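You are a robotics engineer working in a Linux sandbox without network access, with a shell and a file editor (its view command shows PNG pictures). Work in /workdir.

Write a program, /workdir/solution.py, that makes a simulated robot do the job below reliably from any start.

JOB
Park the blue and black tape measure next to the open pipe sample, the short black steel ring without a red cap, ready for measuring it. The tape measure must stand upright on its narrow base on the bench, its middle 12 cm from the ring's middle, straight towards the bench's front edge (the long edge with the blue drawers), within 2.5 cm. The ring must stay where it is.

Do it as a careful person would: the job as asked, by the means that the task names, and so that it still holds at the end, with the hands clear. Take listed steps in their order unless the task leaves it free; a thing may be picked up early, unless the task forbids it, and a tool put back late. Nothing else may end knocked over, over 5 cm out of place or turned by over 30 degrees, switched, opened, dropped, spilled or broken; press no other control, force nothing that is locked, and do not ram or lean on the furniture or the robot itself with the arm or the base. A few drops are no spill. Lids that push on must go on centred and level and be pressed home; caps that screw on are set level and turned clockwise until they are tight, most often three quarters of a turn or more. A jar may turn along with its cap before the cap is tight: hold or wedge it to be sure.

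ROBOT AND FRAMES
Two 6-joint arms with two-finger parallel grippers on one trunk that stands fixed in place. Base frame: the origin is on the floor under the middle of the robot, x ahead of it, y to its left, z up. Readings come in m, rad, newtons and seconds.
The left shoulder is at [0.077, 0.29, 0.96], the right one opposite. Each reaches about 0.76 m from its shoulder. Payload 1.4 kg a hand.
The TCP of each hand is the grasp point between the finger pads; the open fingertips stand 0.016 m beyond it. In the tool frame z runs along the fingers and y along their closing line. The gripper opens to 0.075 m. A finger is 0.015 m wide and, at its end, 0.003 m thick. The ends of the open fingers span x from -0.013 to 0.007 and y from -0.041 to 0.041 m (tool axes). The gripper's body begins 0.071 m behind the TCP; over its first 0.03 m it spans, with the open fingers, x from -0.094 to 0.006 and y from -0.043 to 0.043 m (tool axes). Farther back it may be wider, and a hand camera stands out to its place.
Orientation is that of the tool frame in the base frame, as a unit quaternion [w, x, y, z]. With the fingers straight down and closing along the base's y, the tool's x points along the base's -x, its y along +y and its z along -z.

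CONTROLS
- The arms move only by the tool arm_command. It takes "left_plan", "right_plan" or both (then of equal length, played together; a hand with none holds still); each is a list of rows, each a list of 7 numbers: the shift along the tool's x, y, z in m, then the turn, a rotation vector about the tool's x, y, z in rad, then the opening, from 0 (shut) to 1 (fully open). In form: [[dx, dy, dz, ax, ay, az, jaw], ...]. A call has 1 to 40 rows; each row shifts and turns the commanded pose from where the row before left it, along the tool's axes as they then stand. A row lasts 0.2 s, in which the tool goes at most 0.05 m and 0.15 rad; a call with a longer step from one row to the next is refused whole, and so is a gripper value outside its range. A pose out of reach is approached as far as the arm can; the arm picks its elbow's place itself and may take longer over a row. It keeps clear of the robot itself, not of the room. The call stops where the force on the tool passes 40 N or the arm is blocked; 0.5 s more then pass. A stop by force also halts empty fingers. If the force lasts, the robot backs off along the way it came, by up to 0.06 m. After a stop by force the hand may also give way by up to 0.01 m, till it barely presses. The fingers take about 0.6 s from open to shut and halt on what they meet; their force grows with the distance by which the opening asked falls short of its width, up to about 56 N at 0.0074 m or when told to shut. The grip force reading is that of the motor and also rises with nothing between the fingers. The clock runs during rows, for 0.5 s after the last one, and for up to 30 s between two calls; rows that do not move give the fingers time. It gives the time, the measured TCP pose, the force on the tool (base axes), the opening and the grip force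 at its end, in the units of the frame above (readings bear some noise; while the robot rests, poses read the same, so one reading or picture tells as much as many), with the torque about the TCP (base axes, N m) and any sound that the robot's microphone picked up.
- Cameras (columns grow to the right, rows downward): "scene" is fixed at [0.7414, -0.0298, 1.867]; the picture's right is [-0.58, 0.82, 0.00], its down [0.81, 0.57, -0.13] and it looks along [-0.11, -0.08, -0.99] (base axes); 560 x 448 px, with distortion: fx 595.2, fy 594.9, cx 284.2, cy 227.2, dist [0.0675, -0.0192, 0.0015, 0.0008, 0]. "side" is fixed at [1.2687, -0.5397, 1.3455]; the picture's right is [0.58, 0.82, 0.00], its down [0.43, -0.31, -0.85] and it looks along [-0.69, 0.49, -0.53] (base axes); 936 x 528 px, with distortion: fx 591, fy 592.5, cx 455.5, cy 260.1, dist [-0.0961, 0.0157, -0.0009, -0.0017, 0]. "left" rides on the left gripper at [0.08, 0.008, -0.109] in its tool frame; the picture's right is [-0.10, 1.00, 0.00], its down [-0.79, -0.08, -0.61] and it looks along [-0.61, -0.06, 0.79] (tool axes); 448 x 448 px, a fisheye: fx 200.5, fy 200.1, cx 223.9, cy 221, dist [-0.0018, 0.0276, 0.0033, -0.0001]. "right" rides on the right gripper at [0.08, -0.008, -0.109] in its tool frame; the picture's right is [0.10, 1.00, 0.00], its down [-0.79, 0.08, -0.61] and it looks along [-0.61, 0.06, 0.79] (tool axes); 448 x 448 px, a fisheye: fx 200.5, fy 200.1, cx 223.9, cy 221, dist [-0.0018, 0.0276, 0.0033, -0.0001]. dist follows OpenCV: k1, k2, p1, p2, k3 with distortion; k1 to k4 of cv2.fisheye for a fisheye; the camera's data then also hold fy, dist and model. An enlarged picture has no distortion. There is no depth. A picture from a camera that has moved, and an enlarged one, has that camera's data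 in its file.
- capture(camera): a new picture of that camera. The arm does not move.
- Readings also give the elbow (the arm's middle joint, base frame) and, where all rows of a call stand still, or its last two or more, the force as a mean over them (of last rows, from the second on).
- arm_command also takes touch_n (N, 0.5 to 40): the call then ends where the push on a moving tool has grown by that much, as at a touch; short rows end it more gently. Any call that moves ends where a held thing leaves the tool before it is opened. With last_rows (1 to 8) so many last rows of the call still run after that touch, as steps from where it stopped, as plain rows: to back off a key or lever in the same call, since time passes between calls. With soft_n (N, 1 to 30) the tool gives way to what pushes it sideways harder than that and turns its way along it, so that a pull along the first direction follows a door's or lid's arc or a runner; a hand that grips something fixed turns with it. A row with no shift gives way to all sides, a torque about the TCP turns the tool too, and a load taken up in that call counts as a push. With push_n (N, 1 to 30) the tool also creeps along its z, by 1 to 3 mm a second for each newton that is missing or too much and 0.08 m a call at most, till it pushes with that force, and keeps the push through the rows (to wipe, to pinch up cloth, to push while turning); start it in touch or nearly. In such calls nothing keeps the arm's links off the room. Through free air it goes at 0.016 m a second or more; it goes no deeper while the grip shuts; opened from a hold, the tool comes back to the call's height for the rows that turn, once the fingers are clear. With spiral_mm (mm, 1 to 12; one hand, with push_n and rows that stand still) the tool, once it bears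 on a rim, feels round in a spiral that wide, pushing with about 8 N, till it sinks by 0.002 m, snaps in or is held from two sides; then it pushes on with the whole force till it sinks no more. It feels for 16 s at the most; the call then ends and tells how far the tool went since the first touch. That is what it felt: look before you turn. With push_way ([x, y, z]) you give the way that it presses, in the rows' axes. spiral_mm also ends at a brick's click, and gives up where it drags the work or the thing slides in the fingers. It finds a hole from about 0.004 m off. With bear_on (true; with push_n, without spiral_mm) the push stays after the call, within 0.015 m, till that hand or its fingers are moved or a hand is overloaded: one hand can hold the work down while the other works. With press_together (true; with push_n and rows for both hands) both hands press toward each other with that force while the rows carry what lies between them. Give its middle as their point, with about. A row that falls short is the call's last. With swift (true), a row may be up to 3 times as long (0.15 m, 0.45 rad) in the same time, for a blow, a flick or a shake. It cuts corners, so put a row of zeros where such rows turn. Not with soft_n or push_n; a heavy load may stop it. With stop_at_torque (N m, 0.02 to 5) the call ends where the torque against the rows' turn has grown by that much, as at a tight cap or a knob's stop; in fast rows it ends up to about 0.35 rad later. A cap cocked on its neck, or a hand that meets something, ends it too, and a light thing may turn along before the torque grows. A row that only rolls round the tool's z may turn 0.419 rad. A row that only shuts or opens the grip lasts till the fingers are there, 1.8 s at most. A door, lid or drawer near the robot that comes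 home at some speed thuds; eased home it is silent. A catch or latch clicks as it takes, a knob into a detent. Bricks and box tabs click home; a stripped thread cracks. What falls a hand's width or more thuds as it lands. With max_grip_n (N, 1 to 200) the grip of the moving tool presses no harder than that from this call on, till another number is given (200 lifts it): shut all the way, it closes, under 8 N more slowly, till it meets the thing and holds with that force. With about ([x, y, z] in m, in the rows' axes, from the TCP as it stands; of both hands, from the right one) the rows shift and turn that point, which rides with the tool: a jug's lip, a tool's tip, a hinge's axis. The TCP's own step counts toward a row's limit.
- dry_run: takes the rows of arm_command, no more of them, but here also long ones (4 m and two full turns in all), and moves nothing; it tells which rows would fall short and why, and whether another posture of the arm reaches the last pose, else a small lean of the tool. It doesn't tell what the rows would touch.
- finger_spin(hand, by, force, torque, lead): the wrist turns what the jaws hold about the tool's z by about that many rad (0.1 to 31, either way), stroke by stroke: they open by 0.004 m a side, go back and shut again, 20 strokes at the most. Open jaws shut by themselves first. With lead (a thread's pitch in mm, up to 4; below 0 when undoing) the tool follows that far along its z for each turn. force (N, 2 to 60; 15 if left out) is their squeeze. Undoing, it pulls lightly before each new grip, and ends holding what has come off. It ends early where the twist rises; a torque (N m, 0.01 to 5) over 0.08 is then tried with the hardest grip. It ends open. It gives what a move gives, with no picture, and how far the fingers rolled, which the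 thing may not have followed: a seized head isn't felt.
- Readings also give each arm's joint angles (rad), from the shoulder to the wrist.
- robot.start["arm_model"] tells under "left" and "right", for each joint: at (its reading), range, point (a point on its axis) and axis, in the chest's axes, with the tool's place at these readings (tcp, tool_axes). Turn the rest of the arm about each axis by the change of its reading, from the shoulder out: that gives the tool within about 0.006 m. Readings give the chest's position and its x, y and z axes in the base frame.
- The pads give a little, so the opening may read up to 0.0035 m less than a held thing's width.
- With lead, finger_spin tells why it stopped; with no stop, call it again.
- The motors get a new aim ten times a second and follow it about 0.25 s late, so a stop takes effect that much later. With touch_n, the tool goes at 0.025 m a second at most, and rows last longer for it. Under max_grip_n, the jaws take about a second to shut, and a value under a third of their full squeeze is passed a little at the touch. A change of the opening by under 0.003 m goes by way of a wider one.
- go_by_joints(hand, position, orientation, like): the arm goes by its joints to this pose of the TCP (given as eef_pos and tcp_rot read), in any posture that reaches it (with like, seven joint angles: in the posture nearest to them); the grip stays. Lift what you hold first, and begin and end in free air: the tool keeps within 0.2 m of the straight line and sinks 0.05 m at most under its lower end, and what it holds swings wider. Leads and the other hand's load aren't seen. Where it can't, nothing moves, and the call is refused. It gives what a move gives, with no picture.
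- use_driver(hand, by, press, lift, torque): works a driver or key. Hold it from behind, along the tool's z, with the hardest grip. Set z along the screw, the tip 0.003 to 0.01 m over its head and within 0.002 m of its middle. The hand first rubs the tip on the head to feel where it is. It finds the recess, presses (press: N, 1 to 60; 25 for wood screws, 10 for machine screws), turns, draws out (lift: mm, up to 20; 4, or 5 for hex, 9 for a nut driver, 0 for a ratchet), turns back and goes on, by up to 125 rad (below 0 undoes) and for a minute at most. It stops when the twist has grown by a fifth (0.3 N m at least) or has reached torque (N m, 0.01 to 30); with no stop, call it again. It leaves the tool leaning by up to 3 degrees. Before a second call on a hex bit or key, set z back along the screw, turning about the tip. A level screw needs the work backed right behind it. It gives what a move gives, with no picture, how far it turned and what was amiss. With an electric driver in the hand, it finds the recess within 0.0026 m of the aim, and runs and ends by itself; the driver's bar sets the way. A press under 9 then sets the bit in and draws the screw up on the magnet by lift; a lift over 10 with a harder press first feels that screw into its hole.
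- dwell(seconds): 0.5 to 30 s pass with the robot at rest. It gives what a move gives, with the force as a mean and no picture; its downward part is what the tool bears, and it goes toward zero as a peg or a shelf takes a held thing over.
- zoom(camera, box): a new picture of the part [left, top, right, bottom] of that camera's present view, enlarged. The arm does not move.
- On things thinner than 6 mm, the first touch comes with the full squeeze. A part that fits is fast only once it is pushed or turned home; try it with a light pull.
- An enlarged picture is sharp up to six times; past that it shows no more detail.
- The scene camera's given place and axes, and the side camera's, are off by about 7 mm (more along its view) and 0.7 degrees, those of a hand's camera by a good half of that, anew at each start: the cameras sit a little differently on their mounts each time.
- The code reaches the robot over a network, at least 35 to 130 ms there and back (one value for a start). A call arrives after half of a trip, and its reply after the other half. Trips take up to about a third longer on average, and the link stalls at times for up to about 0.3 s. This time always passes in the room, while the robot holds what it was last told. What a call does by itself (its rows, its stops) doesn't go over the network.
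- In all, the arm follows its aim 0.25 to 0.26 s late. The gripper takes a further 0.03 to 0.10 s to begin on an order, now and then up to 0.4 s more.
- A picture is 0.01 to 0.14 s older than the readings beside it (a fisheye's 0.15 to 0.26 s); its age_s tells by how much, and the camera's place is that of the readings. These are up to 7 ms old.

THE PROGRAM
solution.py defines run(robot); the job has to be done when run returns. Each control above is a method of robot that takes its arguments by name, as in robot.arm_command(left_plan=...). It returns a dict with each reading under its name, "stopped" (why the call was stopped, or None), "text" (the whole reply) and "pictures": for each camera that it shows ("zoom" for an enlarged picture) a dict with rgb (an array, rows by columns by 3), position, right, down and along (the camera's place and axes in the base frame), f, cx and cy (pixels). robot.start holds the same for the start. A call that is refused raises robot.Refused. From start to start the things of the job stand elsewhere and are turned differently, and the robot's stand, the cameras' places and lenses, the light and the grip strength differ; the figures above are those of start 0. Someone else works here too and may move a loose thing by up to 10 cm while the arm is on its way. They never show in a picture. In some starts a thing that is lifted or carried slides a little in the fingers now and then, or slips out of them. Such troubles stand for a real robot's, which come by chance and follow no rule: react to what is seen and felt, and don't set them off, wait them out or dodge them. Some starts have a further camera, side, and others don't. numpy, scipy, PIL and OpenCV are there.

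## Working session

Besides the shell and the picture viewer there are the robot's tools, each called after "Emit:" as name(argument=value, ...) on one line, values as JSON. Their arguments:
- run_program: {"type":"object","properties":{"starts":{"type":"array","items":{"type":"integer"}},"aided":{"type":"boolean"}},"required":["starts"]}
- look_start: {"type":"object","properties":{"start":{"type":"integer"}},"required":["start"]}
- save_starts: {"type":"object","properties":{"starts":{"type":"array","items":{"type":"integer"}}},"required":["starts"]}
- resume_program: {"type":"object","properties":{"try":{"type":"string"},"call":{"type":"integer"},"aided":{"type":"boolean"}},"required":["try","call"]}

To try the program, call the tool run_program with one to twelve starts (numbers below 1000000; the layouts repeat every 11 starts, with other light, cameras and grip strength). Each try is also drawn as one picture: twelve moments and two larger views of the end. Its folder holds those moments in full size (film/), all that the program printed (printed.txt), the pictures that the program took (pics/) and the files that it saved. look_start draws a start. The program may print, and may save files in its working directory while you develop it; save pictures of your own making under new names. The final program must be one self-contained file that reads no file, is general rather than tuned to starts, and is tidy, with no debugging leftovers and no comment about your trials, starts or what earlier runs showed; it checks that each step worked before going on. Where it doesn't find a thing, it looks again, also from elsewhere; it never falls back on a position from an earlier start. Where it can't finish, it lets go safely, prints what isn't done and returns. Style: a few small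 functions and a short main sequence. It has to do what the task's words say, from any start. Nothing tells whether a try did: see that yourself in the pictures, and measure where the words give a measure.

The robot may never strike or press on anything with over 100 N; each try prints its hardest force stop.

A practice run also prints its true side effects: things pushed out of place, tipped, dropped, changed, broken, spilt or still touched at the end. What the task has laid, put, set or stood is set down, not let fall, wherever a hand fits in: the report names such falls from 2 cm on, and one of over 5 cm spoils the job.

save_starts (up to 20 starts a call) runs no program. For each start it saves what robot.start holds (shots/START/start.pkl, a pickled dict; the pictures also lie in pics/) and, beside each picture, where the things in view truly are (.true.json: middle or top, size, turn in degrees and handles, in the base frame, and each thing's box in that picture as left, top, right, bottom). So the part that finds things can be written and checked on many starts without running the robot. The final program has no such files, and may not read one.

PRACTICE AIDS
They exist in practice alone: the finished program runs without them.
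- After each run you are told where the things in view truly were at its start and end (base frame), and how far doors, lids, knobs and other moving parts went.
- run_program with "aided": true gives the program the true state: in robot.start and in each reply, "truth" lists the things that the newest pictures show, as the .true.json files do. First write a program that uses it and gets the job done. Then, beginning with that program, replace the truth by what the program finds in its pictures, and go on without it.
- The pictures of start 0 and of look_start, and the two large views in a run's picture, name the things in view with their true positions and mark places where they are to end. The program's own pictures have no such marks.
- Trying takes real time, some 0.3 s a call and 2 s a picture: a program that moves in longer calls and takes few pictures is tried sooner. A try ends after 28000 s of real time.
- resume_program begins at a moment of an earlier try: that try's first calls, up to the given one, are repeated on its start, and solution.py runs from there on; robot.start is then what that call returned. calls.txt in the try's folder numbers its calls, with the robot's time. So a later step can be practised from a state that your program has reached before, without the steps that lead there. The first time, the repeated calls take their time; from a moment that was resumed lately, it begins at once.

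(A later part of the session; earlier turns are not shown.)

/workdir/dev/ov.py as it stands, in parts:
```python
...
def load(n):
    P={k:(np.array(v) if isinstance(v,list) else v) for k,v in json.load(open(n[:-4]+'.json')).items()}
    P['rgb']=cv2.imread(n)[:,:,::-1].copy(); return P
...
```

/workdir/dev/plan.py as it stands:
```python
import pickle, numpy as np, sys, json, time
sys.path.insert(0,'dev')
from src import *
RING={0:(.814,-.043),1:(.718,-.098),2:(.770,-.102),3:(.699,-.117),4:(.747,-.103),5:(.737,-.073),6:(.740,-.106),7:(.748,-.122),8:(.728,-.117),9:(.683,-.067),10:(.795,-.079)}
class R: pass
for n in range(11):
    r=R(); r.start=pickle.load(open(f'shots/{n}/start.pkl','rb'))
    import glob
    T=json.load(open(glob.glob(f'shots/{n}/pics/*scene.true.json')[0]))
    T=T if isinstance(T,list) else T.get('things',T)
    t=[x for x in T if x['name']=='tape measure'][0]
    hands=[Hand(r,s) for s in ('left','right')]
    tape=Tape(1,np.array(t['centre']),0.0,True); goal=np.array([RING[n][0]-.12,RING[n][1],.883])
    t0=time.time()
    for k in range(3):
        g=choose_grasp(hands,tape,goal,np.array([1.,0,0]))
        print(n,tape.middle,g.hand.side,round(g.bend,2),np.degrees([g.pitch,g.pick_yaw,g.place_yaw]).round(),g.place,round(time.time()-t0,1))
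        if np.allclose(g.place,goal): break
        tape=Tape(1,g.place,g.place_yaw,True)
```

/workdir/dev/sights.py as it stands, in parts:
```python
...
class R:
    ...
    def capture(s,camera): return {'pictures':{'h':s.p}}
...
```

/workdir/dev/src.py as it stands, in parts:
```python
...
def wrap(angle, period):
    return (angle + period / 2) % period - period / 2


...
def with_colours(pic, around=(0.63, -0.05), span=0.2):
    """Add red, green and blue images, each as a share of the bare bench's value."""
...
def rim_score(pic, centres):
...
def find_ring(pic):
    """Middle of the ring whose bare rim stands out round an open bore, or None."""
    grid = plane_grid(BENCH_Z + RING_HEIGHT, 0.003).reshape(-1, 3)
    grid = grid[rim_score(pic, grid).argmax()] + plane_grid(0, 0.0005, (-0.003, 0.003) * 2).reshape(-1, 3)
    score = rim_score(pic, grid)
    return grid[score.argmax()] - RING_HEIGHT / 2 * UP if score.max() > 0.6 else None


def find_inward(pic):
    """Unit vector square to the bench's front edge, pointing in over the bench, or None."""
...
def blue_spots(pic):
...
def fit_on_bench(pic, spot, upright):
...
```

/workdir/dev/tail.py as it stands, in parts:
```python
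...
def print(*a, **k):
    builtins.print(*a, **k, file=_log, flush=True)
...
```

Emit:
save_starts(starts=[140,141,142,143,144,145,146,147,148,149,150,151,152,153,154,155,156,157,158,159])

```text
shots/140: start.pkl, pics/000_scene.true.json, pics/000_right.true.json, pics/000_left.true.json, pics/000_side.true.json
shots/141: start.pkl, pics/000_scene.true.json, pics/000_right.true.json, pics/000_left.true.json, pics/000_side.true.json
shots/142: start.pkl, pics/000_scene.true.json, pics/000_right.true.json, pics/000_left.true.json, pics/000_side.true.json
shots/143: start.pkl, pics/000_scene.true.json, pics/000_right.true.json, pics/000_left.true.json, pics/000_side.true.json
shots/144: start.pkl, pics/000_scene.true.json, pics/000_right.true.json, pics/000_left.true.json, pics/000_side.true.json
shots/145: start.pkl, pics/000_scene.true.json, pics/000_right.true.json, pics/000_left.true.json, pics/000_side.true.json
shots/146: start.pkl, pics/000_scene.true.json, pics/000_right.true.json, pics/000_left.true.json, pics/000_side.true.json
shots/147: start.pkl, pics/000_scene.true.json, pics/000_right.true.json, pics/000_left.true.json, pics/000_side.true.json
shots/148: start.pkl, pics/000_scene.true.json, pics/000_right.true.json, pics/000_left.true.json, pics/000_side.true.json
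shots/149: start.pkl, pics/000_scene.true.json, pics/000_right.true.json, pics/000_left.true.json, pics/000_side.true.json
shots/150: start.pkl, pics/000_scene.true.json, pics/000_right.true.json, pics/000_left.true.json, pics/000_side.true.json
shots/151: start.pkl, pics/000_scene.true.json, pics/000_right.true.json, pics/000_left.true.json, pics/000_side.true.json
shots/152: start.pkl, pics/000_scene.true.json, pics/000_right.true.json, pics/000_left.true.json, pics/000_side.true.json
shots/153: start.pkl, pics/000_scene.true.json, pics/000_right.true.json, pics/000_left.true.json, pics/000_side.true.json
shots/154: start.pkl, pics/000_scene.true.json, pics/000_right.true.json, pics/000_left.true.json, pics/000_side.true.json
shots/155: start.pkl, pics/000_scene.true.json, pics/000_right.true.json, pics/000_left.true.json, pics/000_side.true.json
shots/156: start.pkl, pics/000_scene.true.json, pics/000_right.true.json, pics/000_left.true.json, pics/000_side.true.json
shots/157: start.pkl, pics/000_scene.true.json, pics/000_right.true.json, pics/000_left.true.json, pics/000_side.true.json
shots/158: start.pkl, pics/000_scene.true.json, pics/000_right.true.json, pics/000_left.true.json, pics/000_side.true.json
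shots/159: start.pkl, pics/000_scene.true.json, pics/000_right.true.json, pics/000_left.true.json, pics/000_side.true.json
```

```bash
cd /workdir; cat > dev/margins.py <<'EOF'
import sys,glob,json,pickle,numpy as np
sys.path.insert(0,'dev'); import src as S; from ov import load
from multiprocessing import Pool
RING={0:(.814,-.043),1:(.718,-.098),2:(.770,-.102),3:(.699,-.117),4:(.747,-.103),5:(.737,-.073),6:(.740,-.106),7:(.748,-.122),8:(.728,-.117),9:(.683,-.067),10:(.795,-.079)}
TAPE={0:(.66,.054),1:(.563,-.005),2:(.608,.002),3:(.572,-.003),4:(.613,.021),5:(.613,.061),6:(.604,-.004),7:(.621,-.008),8:(.568,.019),9:(.565,.055),10:(.651,.054)}
def job(a):
    n,f,true=a
    P=S.with_colours(pickle.load(open(f,'rb'))['pictures']['scene'] if f.endswith('pkl') else load(f))
    fits=[S.fit_on_bench(P,s,u) for s in S.blue_spots(P) for u in (True,False)]
    near=lambda t: np.linalg.norm(t.middle[:2]-true)<0.05
    good=max([t for t in fits if near(t) and t.upright],default=None,key=lambda t:t.score)
    ly=max([t.score for t in fits if near(t) and not t.upright],default=-1)
    fu=max([t.score for t in fits if not near(t) and t.upright],default=-1)
    fl=max([t.score for t in fits if not near(t) and not t.upright],default=-1)
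    ring=S.find_ring(P); inw=S.find_inward(P)
    if good is None or ring is None or inw is None: return (n,-9,ly,fu,fl,0,0,0,0,0,0,0)
    rs=S.rim_score(P,(ring+S.RING_HEIGHT/2*S.UP)[None])[0]
    e=(good.middle[:2]-true)*1000; rel=e-(ring[:2]-RING[n%11])*1000
    return (n,good.score,ly,fu,fl,rs,np.degrees(np.arctan2(inw[1],inw[0])),*e,*rel,np.degrees(S.wrap(good.yaw,np.pi)))
if __name__=='__main__':
    J=[(n,f'shots/{n}/start.pkl',TAPE[n%11]) for n in range(100,160)]
    import re
    for d in sorted(glob.glob('runs/007_*')+glob.glob('runs/009_*')+glob.glob('runs/010_*')):
        c=re.findall(r'T tape \[([^\]]*)\]',open(d+'/log.txt').read())[-1]
        J.append((int(d.split('start')[1]),sorted(glob.glob(d+'/pics/*_scene.png'))[-1],np.array(c.split(','),float)[:2]))
    with Pool(2) as p: O=np.array(p.map(job,J))
    np.set_printoptions(suppress=True,linewidth=200,precision=2)
    print('n good lying falseUp falseLy ring edge ex ey relx rely yaw')
    for A in (O[:60],O[60:]):
        print('min',A.min(0)); print('max',A.max(0)); print(A[np.argsort(A[:,1]-A[:,2:5].max(1))[:5]]); print(A[np.argsort(A[:,1])[:3]])
EOF
export OMP_NUM_THREADS=1; time python dev/margins.py
```

```text
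n good lying falseUp falseLy ring edge ex ey relx rely yaw
min [100.     0.51   0.23  -1.    -1.     0.72  -1.   -21.03 -18.74  -2.75  -3.26  -1.23]
max [159.     0.69   0.43   0.37   0.31   0.93   1.    20.41  26.     2.22   2.26   1.61]
[[101.     0.51   0.38   0.3    0.25   0.81  -0.5   -7.61  -3.09  -2.11   1.41  -0.97]
 [159.     0.53   0.38  -1.    -1.     0.87   0.    -7.51   3.95  -1.51   1.45  -0.4 ]
 [128.     0.55   0.4   -1.    -1.     0.85  -0.5   -3.69 -16.01   0.81  -2.51   0.32]
 [107.     0.59   0.42  -1.    -1.     0.84   0.    -5.45  15.89   0.55  -1.11   0.14]
 [145.     0.61   0.43  -1.    -1.     0.87   0.5   -3.18   8.82  -1.18   0.82   0.39]]
[[101.     0.51   0.38   0.3    0.25   0.81  -0.5   -7.61  -3.09  -2.11   1.41  -0.97]
 [138.     0.52   0.23  -1.    -1.     0.82   0.   -11.08   7.27   1.42  -1.23  -0.01]
 [152.     0.52   0.3    0.21   0.18   0.83   0.    13.97   4.73  -0.03   1.23   0.33]]
min [  5.     0.43   0.26  -1.    -1.     0.74  -1.   -11.31 -16.25  -1.81  -1.75 -14.93]
max [34.    0.62  0.42  0.31  0.26  0.93  1.   14.2  27.13  1.85  1.83 19.53]
[[  6.     0.55   0.42  -1.    -1.     0.86   0.   -11.31   6.28  -1.81  -0.22  -1.32]
 [ 28.     0.43   0.3    0.16   0.17   0.8   -0.5   -6.64  -8.71  -0.14  -0.71   0.63]
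 [ 33.     0.45   0.31   0.18   0.14   0.79   0.    -3.26  -1.79  -1.26  -0.79  19.53]
 [ 32.     0.56   0.41  -1.    -1.     0.87  -0.5    4.44  -9.88  -0.56  -1.38   0.66]
 [ 31.     0.57   0.41   0.29   0.26   0.81   0.     3.24  -8.74   1.24   0.26   0.9 ]]
[[ 28.     0.43   0.3    0.16   0.17   0.8   -0.5   -6.64  -8.71  -0.14  -0.71   0.63]
 [ 33.     0.45   0.31   0.18   0.14   0.79   0.    -3.26  -1.79  -1.26  -0.79  19.53]
 [ 25.     0.46   0.28  -1.    -1.     0.77  -0.5   -9.58 -13.49   0.42  -0.49  -0.19]]
real	1m37.206s
user	2m50.426s
sys	0m10.448s
```

```bash
cd /workdir; cp dev/src.py dev/src_v2.py; cat > dev/final.py <<'EOF'
"""Stand the tape measure 12 cm in front of the open pipe ring.

Each round looks at the bench, moves the tape measure and withdraws, until a look shows it in place.
"""
from collections import namedtuple

import cv2
import numpy as np
from scipy.ndimage import map_coordinates
from scipy.optimize import least_squares, minimize
from scipy.spatial.transform import Rotation

GAP = 0.12
GOOD_ENOUGH, TOLERATED = 0.012, 0.02
ROUNDS = 8

BENCH_Z = 0.85
SEARCH_AREA = (0.33, 0.98, -0.38, 0.33)
TAPE_SIZE = np.array([0.072, 0.032, 0.067])
RING_RADIUS, RING_WALL, RING_HEIGHT = 0.038, 0.006, 0.06
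DARK_SHARE = 0.96  # rounded edges make the case look a little smaller from close up

PITCHES = np.radians([45, 50, 54, 58, 30])  # more pitch reaches farther, but brings the hand's camera near the bench
EASY_BEND, LEAST_BEND = 0.78, 0.68  # elbow angles that keep the arm clear of full stretch
GRIP_POINT = np.array([-0.004, 0.0, 0.012])  # from the tape measure's middle: ahead, to the left, up
GRIP_PLAY = np.array([0.015, 0.007, 0.008])
STAND_OFF = 0.10
LIFT = 0.02
UP = np.array([0.0, 0.0, 1.0])

Tape = namedtuple("Tape", "score middle yaw upright")
Grasp = namedtuple("Grasp", "bend hand pitch pick_yaw place place_yaw")


class Setback(Exception):
    """A step did not work; the program lets go and looks again."""


def turn(yaw):
    return Rotation.from_euler("z", yaw).as_matrix()


def wrap(angle, period):
    return (angle + period / 2) % period - period / 2


# Pictures

def take_picture(robot, camera):
    return robot.capture(camera=camera)["pictures"][camera]


def project(pic, points):
    """Pixels (column, row) of base-frame points."""
    d = points - pic["position"]
    x, y, z = d @ pic["right"], d @ pic["down"], d @ pic["along"]
    k = pic.get("dist", np.zeros(5))
    if pic.get("model") == "fisheye":
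        r = np.hypot(x, y) + 1e-9
        t = np.arctan2(r, z)
        s = t * np.polyval([*k[::-1], 1], t * t) / r
        u, v = x * s, y * s
    else:
        x, y = np.clip([x, y] / np.maximum(z, 1e-3), -1.5, 1.5)
        r2 = x * x + y * y
        s = 1 + k[0] * r2 + k[1] * r2 ** 2 + k[4] * r2 ** 3
        u = x * s + 2 * k[2] * x * y + k[3] * (r2 + 2 * x * x)
        v = y * s + 2 * k[3] * x * y + k[2] * (r2 + 2 * y * y)
    return np.stack([pic["cx"] + pic["f"] * u, pic["cy"] + pic.get("fy", pic["f"]) * v], -1)


def sample(image, pixels, outside=np.nan):
    return map_coordinates(image, [pixels[..., 1], pixels[..., 0]], order=1, cval=outside)


def plane_grid(z, step, area=SEARCH_AREA):
    x, y = np.meshgrid(np.arange(area[0], area[1], step), np.arange(area[2], area[3], step), indexing="ij")
    return np.stack([x, y, np.full_like(x, z)], -1)


def with_colours(pic, area=(0.43, 0.83, -0.25, 0.15)):
    """Add red, green and blue images, each as a share of the bare bench's value in this area."""
    rgb = cv2.GaussianBlur(np.asarray(pic["rgb"], np.float32), (0, 0), 0.6)
    pixels = project(pic, plane_grid(BENCH_Z, (area[1] - area[0]) / 40, area))
    bench = np.stack([sample(rgb[..., c], pixels, 0).ravel() for c in range(3)], -1)
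    level = bench.sum(1)
    if not level.any():
        raise Setback("the bench is not in the picture")
    low, high = np.percentile(level[level > 0], [50, 85])
    red, green, blue = np.moveaxis(rgb / np.median(bench[(level >= low) & (level <= high)], 0), -1, 0)
    return dict(pic, red=red, green=green, blue=blue)


# The ring and the bench's edge

def rim_score(pic, centres):
    angle = np.linspace(0, 2 * np.pi, 32, endpoint=False)
    spokes = np.stack([np.cos(angle), np.sin(angle), 0 * angle], -1)
    inner, rim, outer = (
        sample(pic["green"], project(pic, centres[..., None, :] + spokes * (RING_RADIUS + k * RING_WALL)))
        for k in (-1.4, -0.5, 0.4))
    return np.nan_to_num(2 * np.tanh((rim - inner) / 0.25) + np.tanh(abs(rim - outer) / 0.25)).mean(-1) / 3


def find_ring(pic):
    """Middle of the ring whose bare rim stands out round an open bore, or None."""
    grid = plane_grid(BENCH_Z + RING_HEIGHT, 0.003).reshape(-1, 3)
    grid = grid[rim_score(pic, grid).argmax()] + plane_grid(0, 0.0005, (-0.003, 0.003) * 2).reshape(-1, 3)
    score = rim_score(pic, grid)
    return grid[score.argmax()] - RING_HEIGHT / 2 * UP if score.max() > 0.6 else None


def find_inward(pic):
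    """Unit vector square to the bench's front edge, pointing in over the bench, or None."""
    offsets, reach = np.arange(0.18, 0.6, 0.002), np.arange(-0.7, 0.7, 0.01)
    edges = []
    for yaw in np.radians(np.arange(-35, 35.1, 0.5)):
        inward, along = turn(yaw).T[:2]
        lines = offsets[:, None, None] * inward + reach[:, None] * along + BENCH_Z * UP
        off, on, further = (sample(pic["blue"], project(pic, lines + k * inward)) for k in (-0.003, 0.003, 0.03))
        step = np.clip((np.minimum(on, further) - off) / 0.4, 0, 1) * (further < 1.5)
        edges.append((np.nansum(step, 1).max() * 0.01, yaw))
    length, yaw = max(edges)
    return turn(yaw)[:, 0] if length > 0.2 else None


# The tape measure

def tape_shape():
    """Corner points of the case and its side discs, about the tape measure's middle."""
    half = TAPE_SIZE / 2
    arc, circle = np.linspace(0, np.pi, 13), np.linspace(0, 2 * np.pi, 16, endpoint=False)
    case = np.r_[np.c_[half[0] * np.cos(arc), half[2] + 0.041 * (np.sin(arc) - 1)],
                 [[0.001 - half[0], -half[2]], [half[0] - 0.001, -half[2]]]]
    disc = 0.026 * np.c_[np.cos(circle), np.sin(circle)] - [0.002, 0.001]
    return np.concatenate([np.insert(part, 1, side * y, axis=1) for side in (-1, 1)
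                           for part, y in ((case, half[1] - 0.0005), (disc, half[1] + 0.003))])


TAPE_POINTS = tape_shape()


def outline(pic, middle, axes):
    """Evenly spaced pixels round the tape measure at this pose, with their outward normals."""
    hull = cv2.convexHull(project(pic, middle + TAPE_POINTS @ axes.T).astype(np.float32))[:, 0].astype(float)
    sides = np.roll(hull, -1, 0) - hull
    lengths = np.hypot(*sides.T) + 1e-9
    ends = np.cumsum(lengths)
    at = (np.arange(64) + 0.5) / 64 * ends[-1]
    i = np.searchsorted(ends, at)
    along = sides[i] / lengths[i, None]
    return hull[i] + along * (at - ends[i] + lengths[i])[:, None], along[:, ::-1] * [1, -1]


def outline_score(pic, middle, axes, reach, side_view=False):
    """How well this pose fits: dark within the outline, and lighter about `reach` pixels outside it.

    From the side, the top is glossy and has things behind it; there any change of colour counts.
    """
    points, normals = outline(pic, middle, axes)
    steps = reach * np.array([0.5, 1.0, 1.5])[:, None, None] * normals
    contrast = np.minimum(sample(pic["red"], points + steps, 0.0), 1.1) - sample(pic["red"], points - steps, 1.0)
    centre = points.mean(0)
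    core = sample(pic["red"], centre + np.array([0.3, 0.65])[:, None, None] * (points - centre), 1.0)
    if side_view:
        foot, top = project(pic, middle + np.outer([-1, 1], axes[:, 2]) * TAPE_SIZE[2] / 2)
        upper = (points - foot) @ (top - foot) > 0.45 * np.sum((top - foot) ** 2)
        change = abs(sample(pic["blue"], points + steps, 0.0) - sample(pic["blue"], points - steps, 0.0))
        contrast = np.where(upper, 0.6 * np.maximum(abs(contrast), change), contrast)
        core = np.where(upper, 0, core)
    return np.tanh(contrast / 0.5).mean() - np.clip(core - 0.6, 0, 0.5).mean()


def refine(score, guess, reach, steps):
    simplex = np.vstack([guess, guess + np.diag(steps)])
    options = dict(initial_simplex=simplex, xatol=3e-4, fatol=1e-3, maxfev=400)
    return minimize(lambda v: -score(v, reach), guess, method="Nelder-Mead", options=options).x


def best_fit(score, seeds, steps):
    """Refine the most promising seeds from coarse to fine; return the best score and its values."""
    seeds = sorted(np.array(seeds), key=lambda v: -score(v, 4.0))[:3]
    for reach, scale in ((3.0, 2), (1.5, 1)):
        seeds = [refine(score, seed, reach, scale * np.array(steps)) for seed in seeds]
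    return max(((score(v, 1.5), v) for v in seeds), key=lambda fit: fit[0])


def blue_spots(pic):
    red, green, blue = pic["red"], pic["green"], pic["blue"]
    mask = (blue - red > 0.22) & (blue > 1.45 * red) & (blue > 1.1 * green)
    grid = plane_grid(BENCH_Z + 0.05, 0.002)
    top = sample(mask.astype(float), project(pic, grid), 0) > 0.4
    count, labels = cv2.connectedComponents(cv2.dilate(top.astype(np.uint8), np.ones((13, 13), np.uint8)))
    spots = [grid[(labels == k) & top] for k in range(1, count)]
    return [spot.mean(0) for spot in spots if len(spot) >= 6]


def fit_on_bench(pic, spot, upright):
    z = BENCH_Z + TAPE_SIZE[2 if upright else 1] / 2
    ray = spot - pic["position"]
    x, y, _ = spot + ray * (z - spot[2]) / ray[2]
    lean = Rotation.from_euler("x", 0 if upright else np.pi / 2).as_matrix()
    span = np.arange(-0.032, 0.033, 0.008)
    yaws = np.arange(0, np.pi if upright else 2 * np.pi, np.pi / 6)
    score, v = best_fit(lambda v, reach: outline_score(pic, np.array([v[0], v[1], z]), turn(v[2]) @ lean, reach),
                        [(x + dx, y + dy, yaw) for dx in span for dy in span for yaw in yaws], [0.002, 0.002, 0.1])
    return Tape(score, np.array([v[0], v[1], z]), v[2], upright)


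def find_tape(pic):
    """The best fit of the tape measure round any blue spot; None if there is none, or if it lies on its side."""
    fits = [fit_on_bench(pic, spot, upright) for spot in blue_spots(pic) for upright in (True, False)]
    best = max(fits, key=lambda fit: fit.score, default=None)
    return best if best and best.upright and best.score > 0.36 else None


def sight_tape(hand, guess, yaw, span):
    """The tape measure's middle, within about `span` of the guess, and its roll, as the hand's camera sees them."""
    pic = with_colours(take_picture(hand.robot, hand.side), np.repeat(guess[:2], 2) + [-0.1, 0.1, -0.1, 0.1])
    heading = turn(yaw)

    def score(v, reach):
        axes = heading @ Rotation.from_euler("xz", v[3:]).as_matrix()
        doubt = 0.01 * np.sum(np.square(v / np.array([span, span, span, 0.1, 0.1])))
        return outline_score(pic, guess + heading @ v[:3], DARK_SHARE * axes, reach, side_view=True) - doubt

    steps = np.arange(-span, span + 1e-6, 0.005)
    seeds = [(x, y, z, 0, 0) for x in (-span / 2, 0, span / 2) for y in steps for z in steps]
    value, v = best_fit(score, seeds, [0.003, 0.001, 0.001, 0.03, 0.03])
    print(f"sight {value:.2f}", (v[:3] * 1000).round(), np.degrees(v[3:]).round(1), (guess + heading @ v[:3]).round(4))  # DEBUG
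    if value < 0.3 or abs(v[:3]).max() > span + 0.01:
        raise Setback("the hand's camera does not see the tape measure where it was")
    return guess + heading @ v[:3], v[3]


# The arms

def tool_axes(pitch, yaw, roll=0.0):
    """Fingers pitched forward from straight down, heading along yaw and rolled about that heading."""
    return Rotation.from_euler("yxz", [np.pi - pitch, roll, yaw]).as_matrix()


def grip_pose(middle, pitch, yaw, roll=0.0, back=0.0):
    axes = tool_axes(pitch, yaw, roll)
    return middle + turn(yaw) @ GRIP_POINT - back * axes[:, 2], axes


def eased_rows(start, end, step):
    """Shifts and turns along the tool's axes from one pose to another, starting gently and ending at rest."""
    shift = start[1].T @ (end[0] - start[0])
    spin = Rotation.from_matrix(start[1].T @ end[1]).as_rotvec()
    count = int(np.clip(np.ceil(max(np.linalg.norm(shift) / step, np.linalg.norm(spin) / 0.09)), 1, 38))
    done = np.r_[(1 - np.cos(np.linspace(0, np.pi, count + 1))) / 2, 1, 1]
    return [np.r_[Rotation.from_rotvec(-a * spin).apply(shift), spin] * (b - a) for a, b in zip(done, done[1:])]


class Hand:
    """One arm with its gripper. Its soft joints trail the command, so the commanded pose is kept as `aim`."""

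    def __init__(self, robot, side):
        self.robot, self.side, self.reading = robot, side, robot.start
        self.outward = 1 if side == "left" else -1
        self.aim, self.jaw = self.pose(), 1.0

    def pose(self):
        w, x, y, z = self.reading[f"{self.side}_tcp_rot"]
        return np.array(self.reading[f"{self.side}_eef_pos"]), Rotation.from_quat([x, y, z, w]).as_matrix()

    def opening(self):
        return self.reading[f"{self.side}_grip_width"]

    def holds_tape(self):
        return abs(self.opening() - TAPE_SIZE[1]) < 0.008

    def move(self, position, axes, step=0.03):
        """Command this pose, at about `step` a row."""
        lead = self.aim[0] - self.pose()[0]
        rows = [[*row.tolist(), self.jaw] for row in eased_rows(self.aim, (position, axes), step)]
        try:
            self.reading = self.robot.arm_command(**{f"{self.side}_plan": rows})
        except self.robot.Refused as refusal:
            raise Setback(refusal) from refusal
        if self.reading["stopped"]:
            self.aim = self.pose()
            raise Setback(self.reading["stopped"])
        if "out of reach" in self.reading["text"]:
            self.aim = self.pose()[0] + lead, self.pose()[1]
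            raise Setback(f"the {self.side} arm does not reach that far")
        self.aim = position, axes

    def steer(self, position, axes, step):
        """Command what the readings lack of this pose, which makes up for sag and friction."""
        now, now_axes = self.pose()
        self.move(self.aim[0] + position - now, axes @ now_axes.T @ self.aim[1], step)

    def set_jaw(self, jaw):
        self.jaw = jaw
        self.move(*self.aim)

    def withdraw(self):
        """Open, back away from the bench and wait beside the trunk, out of the cameras' way."""
        if self.jaw < 1 or self.opening() < 0.06:
            self.set_jaw(1.0)
        if self.opening() < 0.06:
            raise Setback(f"the {self.side} fingers did not open")
        position, axes = self.pose()
        if position[2] < BENCH_Z + 0.1:
            self.move(self.aim[0] - STAND_OFF * axes[:, 2], self.aim[1], 0.02)
        home = np.array([0.28, 0.33 * self.outward, BENCH_Z + 0.18])
        if np.linalg.norm(position - home) > 0.02:
            self.move(home, tool_axes(0.2, 0))
            self.aim = self.pose()

    def bend(self, position, axes):
        """The elbow's angle at this pose, up to EASY_BEND; below zero where the pose is well out of reach."""
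        model = self.robot.start["arm_model"][self.side]
        joints = [i for i, (low, high) in enumerate(model["range"]) if high > low]
        at, points, axis, limits = (np.array(model[key])[joints] for key in ("at", "point", "axis", "range"))

        def miss(q):
            place = np.array(model["tcp"])
            frame = np.array(model["tool_axes"]).T
            for point, rot in zip(points[::-1], Rotation.from_rotvec(axis * (q - at)[:, None]).as_matrix()[::-1]):
                place, frame = point + rot @ (place - point), rot @ frame
            return np.r_[place + self.robot.start["chest position"] - position, 0.1 * (frame - axes).ravel()]

        fit = least_squares(miss, [0.4, 0.8, 1.2, 0.4, 1.6, 0.2], bounds=(limits + [0.1, -0.1]).T, max_nfev=30)
        return min(fit.x[2], EASY_BEND) - 100 * max(np.linalg.norm(fit.fun) - 0.001, 0)


# Choosing the grasp

def best_heading(hand, middle, pitch, yaws):
    """The elbow's bend and the heading, for the first of these headings that leaves it most bent."""
    bends = [min(hand.bend(*grip_pose(middle + LIFT * UP, pitch, yaw)),
                 hand.bend(*grip_pose(middle, pitch, yaw, back=STAND_OFF))) for yaw in yaws]
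    return max(bends), yaws[np.argmax(bends)]


def best_grasp(hands, start, start_yaw, place, square):
    """The arm, pitch and headings that leave the elbow most bent at both ends of this move."""
    options = []
    for pitch in PITCHES:
        for hand in sorted(hands, key=lambda hand: -hand.outward * (start[1] + place[1])):
            slant = -0.3 * hand.outward
            along = slant + wrap(start_yaw - slant, np.pi)
            askew = along + np.clip(slant - along, -0.15, 0.15)
            pick_bend, pick_yaw = best_heading(hand, start, pitch, (along, askew))
            place_bend, place_yaw = best_heading(hand, place, pitch, (square, square + slant))
            options.append(Grasp(min(pick_bend, place_bend), hand, pitch, pick_yaw, place, place_yaw))
    return max(options, key=lambda grasp: grasp.bend)


def choose_grasp(hands, tape, goal, inward):
    """Straight to the goal if one arm reaches both ends, else to a spot where the other arm can take over."""
    square = np.arctan2(inward[1], inward[0])
    direct = best_grasp(hands, tape.middle, tape.yaw, goal, square)
    if direct.bend > LEAST_BEND:
        return direct
    between = np.array([min(goal[0], 0.58), 0.0, goal[2]])
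    first = best_grasp(hands, tape.middle, tape.yaw, between, square)
    second = best_grasp(hands, between, square, goal, square)
    return first if min(first.bend, second.bend) > direct.bend + 0.1 else direct


# The steps

def views(robot, hands):
    """Pictures of the bench: twice from above, then from the side, then from each hand held up over it."""
    for camera in ("scene", "scene", "side"):
        if camera in robot.start["pictures"]:
            yield take_picture(robot, camera)
    for hand in hands:
        hand.move(np.array([0.45, 0.12 * hand.outward, BENCH_Z + 0.28]), tool_axes(0.7, -0.4 * hand.outward))
        pic = take_picture(robot, hand.side)
        hand.withdraw()
        yield pic


def survey(robot, hands):
    """The tape measure, its goal and the inward direction; one view must show both things, so its error cancels."""
    inward = None
    for pic in map(with_colours, views(robot, hands)):
        tape, ring = find_tape(pic), find_ring(pic)
        inward = find_inward(pic) if inward is None else inward
        if tape is not None and ring is not None and inward is not None:
            print("survey", tape, ring, inward)  # DEBUG
            return tape, np.r_[(ring - GAP * inward)[:2], tape.middle[2]], inward
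    raise Setback("no view shows the tape measure standing, the open ring and the bench's front edge")


def pick_up(tape, grasp):
    """Close in under the hand's camera and grip; return the tape measure's middle in the arm's readings."""
    hand, pitch, yaw = grasp.hand, grasp.pitch, grasp.pick_yaw
    tape_yaw = yaw + wrap(tape.yaw - yaw, np.pi)
    hand.move(*grip_pose(tape.middle, pitch, yaw, back=STAND_OFF))
    middle, roll = sight_tape(hand, tape.middle, tape_yaw, 0.045)
    for back in (STAND_OFF / 2, 0.0):
        hand.steer(*grip_pose(middle, pitch, yaw, roll, back), 0.012)
        middle, roll = sight_tape(hand, middle, tape_yaw, 0.02)
    position, axes = grip_pose(middle, pitch, yaw, roll)
    print("grip miss", ((hand.pose()[0] - position) * 1000).round())  # DEBUG
    for _ in range(2):
        if np.any(abs((position - hand.pose()[0]) @ turn(yaw)) > GRIP_PLAY):
            hand.steer(position, axes, 0.006)
    hand.set_jaw(0.0)
    if not hand.holds_tape():
        raise Setback("the fingers missed the tape measure")
    return middle


def carry_to(hand, position, axes):
    """Take the load to this pose, and raise it further while it hangs too low."""
    for _ in range(3):
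        hand.steer(position, axes, 0.007)
        if not hand.holds_tape():
            raise Setback("the tape measure slipped out")
        if position[2] - hand.pose()[0][2] < 0.008:
            return


def set_down(hand, position, axes):
    """Lower the load to this pose, and on until the arm no longer sags under it."""
    hand.steer(position, axes, 0.005)
    for depth in (0.0, 0.01, 0.02):
        hand.move(position - depth * UP, axes, 0.005)
        if hand.aim[0][2] - hand.pose()[0][2] < 0.008:
            return


def carry(grasp, start, shift, inward):
    """Lift clear of the bench, keep in front of the ring, and set down `shift` away."""
    hand = grasp.hand
    position, axes = hand.pose()
    swing = turn(grasp.place_yaw - grasp.pick_yaw)
    end = start + shift + swing @ (position - start)
    try:
        carry_to(hand, position + LIFT * UP, axes)
        if shift @ inward < -0.02:
            carry_to(hand, position + LIFT * UP + (shift @ inward) * inward, axes)
        carry_to(hand, end + LIFT * UP, swing @ axes)
        set_down(hand, end, swing @ axes)
    except Setback:
        if hand.holds_tape():
            now, now_axes = hand.pose()
            set_down(hand, np.r_[now[:2], position[2]], now_axes)
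        raise


def run(robot):
    hands = [Hand(robot, side) for side in ("left", "right")]
    for rounds_left in reversed(range(ROUNDS)):
        try:
            for hand in hands:
                hand.withdraw()
            tape, goal, inward = survey(robot, hands)
            error = np.linalg.norm(goal - tape.middle)
            if error < (GOOD_ENOUGH if rounds_left > 2 else TOLERATED):
                print(f"Done: the tape measure stands {1000 * error:.0f} mm from its place in front of the ring.")
                return
            if rounds_left:
                grasp = choose_grasp(hands, tape, goal, inward)
                print("Grasp", grasp.hand.side[0], f"{grasp.bend:.2f}", np.degrees([grasp.pitch, grasp.pick_yaw, grasp.place_yaw]).round(), grasp.place)  # DEBUG
                start = pick_up(tape, grasp)
                carry(grasp, start, grasp.place - tape.middle, inward)
        except Setback as setback:
            print(f"Setback: {setback}")
    print("Not done: the tape measure is not seen standing 12 cm in front of the ring.")
EOF
cp dev/final.py dev/src.py
cat > dev/stress.py <<'EOF'

_plain = run
def run(robot):
    rng = np.random.default_rng(int(abs(robot.start["left_eef_pos"][0]) * 1e4) + int(abs(robot.start["right_eef_pos"][1]) * 1e4))
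    hands = [Hand(robot, side) for side in ("left", "right")]
    for h in hands: h.withdraw()
    tape, goal, inward = survey(robot, hands)
    ring = goal + GAP * inward
    for _ in range(200):
        a = rng.uniform(0, 6.28); place = tape.middle + rng.uniform(0.06, 0.1) * np.array([np.cos(a), np.sin(a), 0])
        yaw = rng.choice([-1, 1]) * rng.uniform(0.4, 1.3)
        if np.linalg.norm(place - ring) < 0.115: continue
        g = best_grasp(hands, tape.middle, tape.yaw, place, yaw)
        if g.bend > 0.6: break
    print("SETUP", g.hand.side, place.round(3), round(np.degrees(g.place_yaw)))
    try:
        carry(g, pick_up(tape, g), place - tape.middle, 0 * inward)
    except Setback as e: print("setup", e)
    g.hand.withdraw()
    for h in hands: robot.start.update({k: v for k, v in h.reading.items() if k.startswith(h.side)})
    _plain(robot)
EOF
cat dev/src.py dev/stress.py dev/tail.py > solution.py; python -c "import solution"; python dev/plan.py
```

```text
0 [0.66  0.054 0.883] left 0.78 [50. -9.  0.] [0.58  0.    0.883] 1.1
0 [0.58  0.    0.883] right 0.78 [58. -0. 17.] [ 0.694 -0.043  0.883] 1.5
1 [ 0.563 -0.005  0.883] right 0.78 [45. -0.  0.] [ 0.598 -0.098  0.883] 0.3
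2 [0.608 0.002 0.883] right 0.78 [50. -0.  0.] [ 0.65  -0.102  0.883] 0.3
3 [ 0.572 -0.003  0.883] right 0.78 [45. -0.  0.] [ 0.579 -0.117  0.883] 0.3
4 [0.613 0.021 0.883] right 0.78 [50.  9.  0.] [ 0.627 -0.103  0.883] 0.3
5 [0.613 0.061 0.883] right 0.78 [58.  9.  0.] [ 0.617 -0.073  0.883] 0.3
6 [ 0.604 -0.004  0.883] right 0.78 [45.  9.  0.] [ 0.62  -0.106  0.883] 0.3
7 [ 0.621 -0.008  0.883] right 0.78 [50. -0.  0.] [ 0.628 -0.122  0.883] 0.3
8 [0.568 0.019 0.883] right 0.78 [45. -0.  0.] [ 0.608 -0.117  0.883] 0.3
9 [0.565 0.055 0.883] right 0.78 [45.  9.  0.] [ 0.563 -0.067  0.883] 0.3
10 [0.651 0.054 0.883] left 0.78 [50.  0.  0.] [0.58  0.    0.883] 1.0
10 [0.58  0.    0.883] right 0.78 [50. -0. 17.] [ 0.675 -0.079  0.883] 1.4
```

Emit:
run_program(starts=[35,36,37,38,39,40,41,42,43,44], aided=true)

```text
start 35: the program ran to its end; ended at 69 s after 52 calls; force stops 0; side effects: none; picture: runs/016_start35/film.png
truly, at the start (base frame, m): tape measure middle [0.608, 0.002, 0.883], turned 0.0 degrees; checking bench top top [0.765, -0.12, 0.85], turned -90.0 degrees; gauge anvil middle [0.62, -0.4, 0.93], slid to -0.0 (shut 0.0, open 0.062)
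truly, at the end (base frame, m): tape measure middle [0.654, -0.093, 0.883], turned 3.0 degrees; checking bench top top [0.765, -0.12, 0.85], turned -90.0 degrees; gauge anvil middle [0.62, -0.4, 0.93], slid to -0.0 (shut 0.0, open 0.062); left bench drawer middle [0.501, -0.445, 0.679], slid to 0.0 (shut 0.0, open 0.34)
truly, parts that move: gauge anvil slides from 0 (shut) to 62 (open) mm: -0 at the start, -0 to -0 on the way, -0 at the end; left bench drawer slides from 0 (shut) to 340 (open) mm: 0 at the start, 0 to 0 on the way, 0 at the end; gauge power key slides from 0 (shut) to 4 (open) mm: -0 at the start, -0 to -0 on the way, -0 at the end

start 36: the program ran to its end; ended at 130 s after 91 calls; force stops 0; side effects: none; picture: runs/016_start36/film.png
truly, at the start (base frame, m): tape measure middle [0.572, -0.003, 0.883], turned 0.0 degrees; checking bench top top [0.715, -0.12, 0.85], turned -90.0 degrees; gauge anvil middle [0.57, -0.4, 0.93], slid to -0.0 (shut 0.0, open 0.062); pipe sample ring middle [0.699, -0.117, 0.88], turned -90.0 degrees
truly, at the end (base frame, m): tape measure middle [0.576, -0.119, 0.883], turned -1.0 degrees; checking bench top top [0.715, -0.12, 0.85], turned -90.0 degrees; gauge anvil middle [0.57, -0.4, 0.93], slid to -0.0 (shut 0.0, open 0.062); left bench drawer middle [0.451, -0.445, 0.679], slid to 0.0 (shut 0.0, open 0.34)
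truly, parts that move: gauge anvil slides from 0 (shut) to 62 (open) mm: -0 at the start, -0 to -0 on the way, -0 at the end; left bench drawer slides from 0 (shut) to 340 (open) mm: 0 at the start, 0 to 0 on the way, 0 at the end; gauge power key slides from 0 (shut) to 4 (open) mm: -0 at the start, -0 to -0 on the way, -0 at the end

start 37: the program ran to its end; ended at 126 s after 89 calls; force stops 0; side effects: none; picture: runs/016_start37/film.png
truly, at the start (base frame, m): tape measure middle [0.613, 0.021, 0.883], turned 0.0 degrees; checking bench top top [0.765, -0.12, 0.85], turned -90.0 degrees; gauge anvil middle [0.62, -0.4, 0.93], slid to -0.0 (shut 0.0, open 0.062)
truly, at the end (base frame, m): tape measure middle [0.626, -0.103, 0.883], turned 0.0 degrees; checking bench top top [0.765, -0.12, 0.85], turned -90.0 degrees; gauge anvil middle [0.62, -0.4, 0.93], slid to -0.0 (shut 0.0, open 0.062); sanding block middle [0.48, -0.315, 0.659], turned -85.0 degrees; left bench drawer middle [0.501, -0.445, 0.679], slid to 0.0 (shut 0.0, open 0.34)
truly, parts that move: gauge anvil slides from 0 (shut) to 62 (open) mm: -0 at the start, -0 to -0 on the way, -0 at the end; left bench drawer slides from 0 (shut) to 340 (open) mm: 0 at the start, 0 to 0 on the way, 0 at the end

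start 38: the program ran to its end; ended at 71 s after 51 calls; force stops 0; side effects: none; picture: runs/016_start38/film.png
truly, at the start (base frame, m): tape measure middle [0.613, 0.061, 0.883], turned 0.0 degrees; checking bench top top [0.765, -0.07, 0.85], turned -90.0 degrees; gauge anvil middle [0.62, -0.35, 0.93], slid to -0.0 (shut 0.0, open 0.062)
truly, at the end (base frame, m): tape measure middle [0.618, -0.071, 0.883], turned -17.0 degrees; checking bench top top [0.765, -0.07, 0.85], turned -90.0 degrees; gauge anvil middle [0.62, -0.35, 0.93], slid to -0.0 (shut 0.0, open 0.062); left bench drawer middle [0.501, -0.395, 0.679], slid to 0.0 (shut 0.0, open 0.34)
truly, parts that move: gauge anvil slides from 0 (shut) to 62 (open) mm: -0 at the start, -0 to -0 on the way, -0 at the end; left bench drawer slides from 0 (shut) to 340 (open) mm: 0 at the start, 0 to 0 on the way, 0 at the end; gauge power key slides from 0 (shut) to 4 (open) mm: -0 at the start, -0 to -0 on the way, -0 at the end

start 39: the program ran to its end; ended at 104 s after 75 calls; force stops 0; side effects: none; picture: runs/016_start39/film.png
truly, at the start (base frame, m): tape measure middle [0.604, -0.004, 0.883], turned 0.0 degrees; checking bench top top [0.765, -0.12, 0.85], turned -90.0 degrees; gauge anvil middle [0.62, -0.4, 0.93], slid to -0.0 (shut 0.0, open 0.062)
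truly, at the end (base frame, m): tape measure middle [0.615, -0.112, 0.883], turned 1.0 degrees; checking bench top top [0.765, -0.12, 0.85], turned -90.0 degrees; gauge anvil middle [0.62, -0.4, 0.93], slid to -0.0 (shut 0.0, open 0.062); left bench drawer middle [0.501, -0.445, 0.679], slid to 0.0 (shut 0.0, open 0.34)
truly, parts that move: gauge anvil slides from 0 (shut) to 62 (open) mm: -0 at the start, -0 to -0 on the way, -0 at the end; left bench drawer slides from 0 (shut) to 340 (open) mm: 0 at the start, 0 to 0 on the way, 0 at the end

start 40: the program ran to its end; ended at 70 s after 51 calls; force stops 0; side effects: none; picture: runs/016_start40/film.png
truly, at the start (base frame, m): tape measure middle [0.621, -0.008, 0.883], turned 0.0 degrees; checking bench top top [0.765, -0.12, 0.85], turned -90.0 degrees; gauge anvil middle [0.62, -0.4, 0.93], slid to -0.0 (shut 0.0, open 0.062)
truly, at the end (base frame, m): tape measure middle [0.624, -0.125, 0.883], turned 0.0 degrees; checking bench top top [0.765, -0.12, 0.85], turned -90.0 degrees; gauge anvil middle [0.62, -0.4, 0.93], slid to -0.0 (shut 0.0, open 0.062); left bench drawer middle [0.501, -0.445, 0.679], slid to 0.0 (shut 0.0, open 0.34)
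truly, parts that move: gauge anvil slides from 0 (shut) to 62 (open) mm: -0 at the start, -0 to -0 on the way, -0 at the end; left bench drawer slides from 0 (shut) to 340 (open) mm: 0 at the start, 0 to 0 on the way, 0 at the end; gauge power key slides from 0 (shut) to 4 (open) mm: -0 at the start, -0 to -0 on the way, -0 at the end

start 41: the program ran to its end; ended at 104 s after 73 calls; force stops 0; side effects: none; picture: runs/016_start41/film.png
truly, at the start (base frame, m): tape measure middle [0.568, 0.019, 0.883], turned 0.0 degrees; checking bench top top [0.715, -0.12, 0.85], turned -90.0 degrees; gauge anvil middle [0.57, -0.4, 0.93], slid to -0.0 (shut 0.0, open 0.062)
truly, at the end (base frame, m): tape measure middle [0.603, -0.112, 0.883], turned 1.0 degrees; checking bench top top [0.715, -0.12, 0.85], turned -90.0 degrees; gauge anvil middle [0.57, -0.4, 0.93], slid to -0.0 (shut 0.0, open 0.062); left bench drawer middle [0.451, -0.445, 0.679], slid to 0.0 (shut 0.0, open 0.34)
truly, parts that move: gauge anvil slides from 0 (shut) to 62 (open) mm: -0 at the start, -0 to -0 on the way, -0 at the end; left bench drawer slides from 0 (shut) to 340 (open) mm: 0 at the start, 0 to 0 on the way, 0 at the end; gauge power key slides from 0 (shut) to 4 (open) mm: -0 at the start, -0 to -0 on the way, -0 at the end

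start 42: the program ran to its end; ended at 75 s after 51 calls; force stops 0; side effects: none; picture: runs/016_start42/film.png
truly, at the start (base frame, m): tape measure middle [0.565, 0.055, 0.883], turned 0.0 degrees; checking bench top top [0.715, -0.07, 0.85], turned -90.0 degrees; gauge anvil middle [0.57, -0.35, 0.93], slid to -0.0 (shut 0.0, open 0.062); pipe sample ring middle [0.683, -0.067, 0.88], turned -90.0 degrees; left bench drawer middle [0.451, -0.395, 0.679], slid to 0.0 (shut 0.0, open 0.34)
truly, at the end (base frame, m): tape measure middle [0.564, -0.062, 0.883], turned -17.0 degrees; checking bench top top [0.715, -0.07, 0.85], turned -90.0 degrees; gauge anvil middle [0.57, -0.35, 0.93], slid to -0.0 (shut 0.0, open 0.062); left bench drawer middle [0.451, -0.395, 0.679], slid to 0.0 (shut 0.0, open 0.34)
truly, parts that move: gauge anvil slides from 0 (shut) to 62 (open) mm: -0 at the start, -0 to -0 on the way, -0 at the end; left bench drawer slides from 0 (shut) to 340 (open) mm: 0 at the start, 0 to 0 on the way, 0 at the end

start 43: the program ran to its end; ended at 109 s after 75 calls; force stops 0; side effects: none; picture: runs/016_start43/film.png
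truly, at the start (base frame, m): tape measure middle [0.651, 0.054, 0.883], turned 0.0 degrees; checking bench top top [0.815, -0.07, 0.85], turned -90.0 degrees; gauge anvil middle [0.67, -0.35, 0.93], slid to -0.0 (shut 0.0, open 0.062); sanding block middle [0.53, -0.265, 0.659], turned -85.0 degrees
truly, at the end (base frame, m): tape measure middle [0.678, -0.079, 0.883], turned 17.0 degrees; checking bench top top [0.815, -0.07, 0.85], turned -90.0 degrees; gauge anvil middle [0.67, -0.35, 0.93], slid to -0.0 (shut 0.0, open 0.062); left bench drawer middle [0.551, -0.395, 0.679], slid to 0.0 (shut 0.0, open 0.34)
truly, parts that move: gauge anvil slides from 0 (shut) to 62 (open) mm: -0 at the start, -0 to -0 on the way, -0 at the end; left bench drawer slides from 0 (shut) to 340 (open) mm: 0 at the start, 0 to 0 on the way, 0 at the end; gauge power key slides from 0 (shut) to 4 (open) mm: -0 at the start, -0 to -0 on the way, -0 at the end

start 44: the program ran to its end; ended at 70 s after 49 calls; force stops 0; side effects: none; picture: runs/016_start44/film.png
truly, at the start (base frame, m): tape measure middle [0.66, 0.054, 0.883], turned 0.0 degrees; checking bench top top [0.815, -0.07, 0.85], turned -90.0 degrees
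truly, at the end (base frame, m): tape measure middle [0.686, -0.037, 0.883], turned 18.0 degrees; checking bench top top [0.815, -0.07, 0.85], turned -90.0 degrees; gauge anvil middle [0.67, -0.35, 0.93], slid to -0.0 (shut 0.0, open 0.062); left bench drawer middle [0.551, -0.395, 0.679], slid to 0.0 (shut 0.0, open 0.34)
truly, parts that move: gauge anvil slides from 0 (shut) to 62 (open) mm: -0 at the start, -0 to -0 on the way, -0 at the end; left bench drawer slides from 0 (shut) to 340 (open) mm: 0 at the start, 0 to 0 on the way, 0 at the end
```

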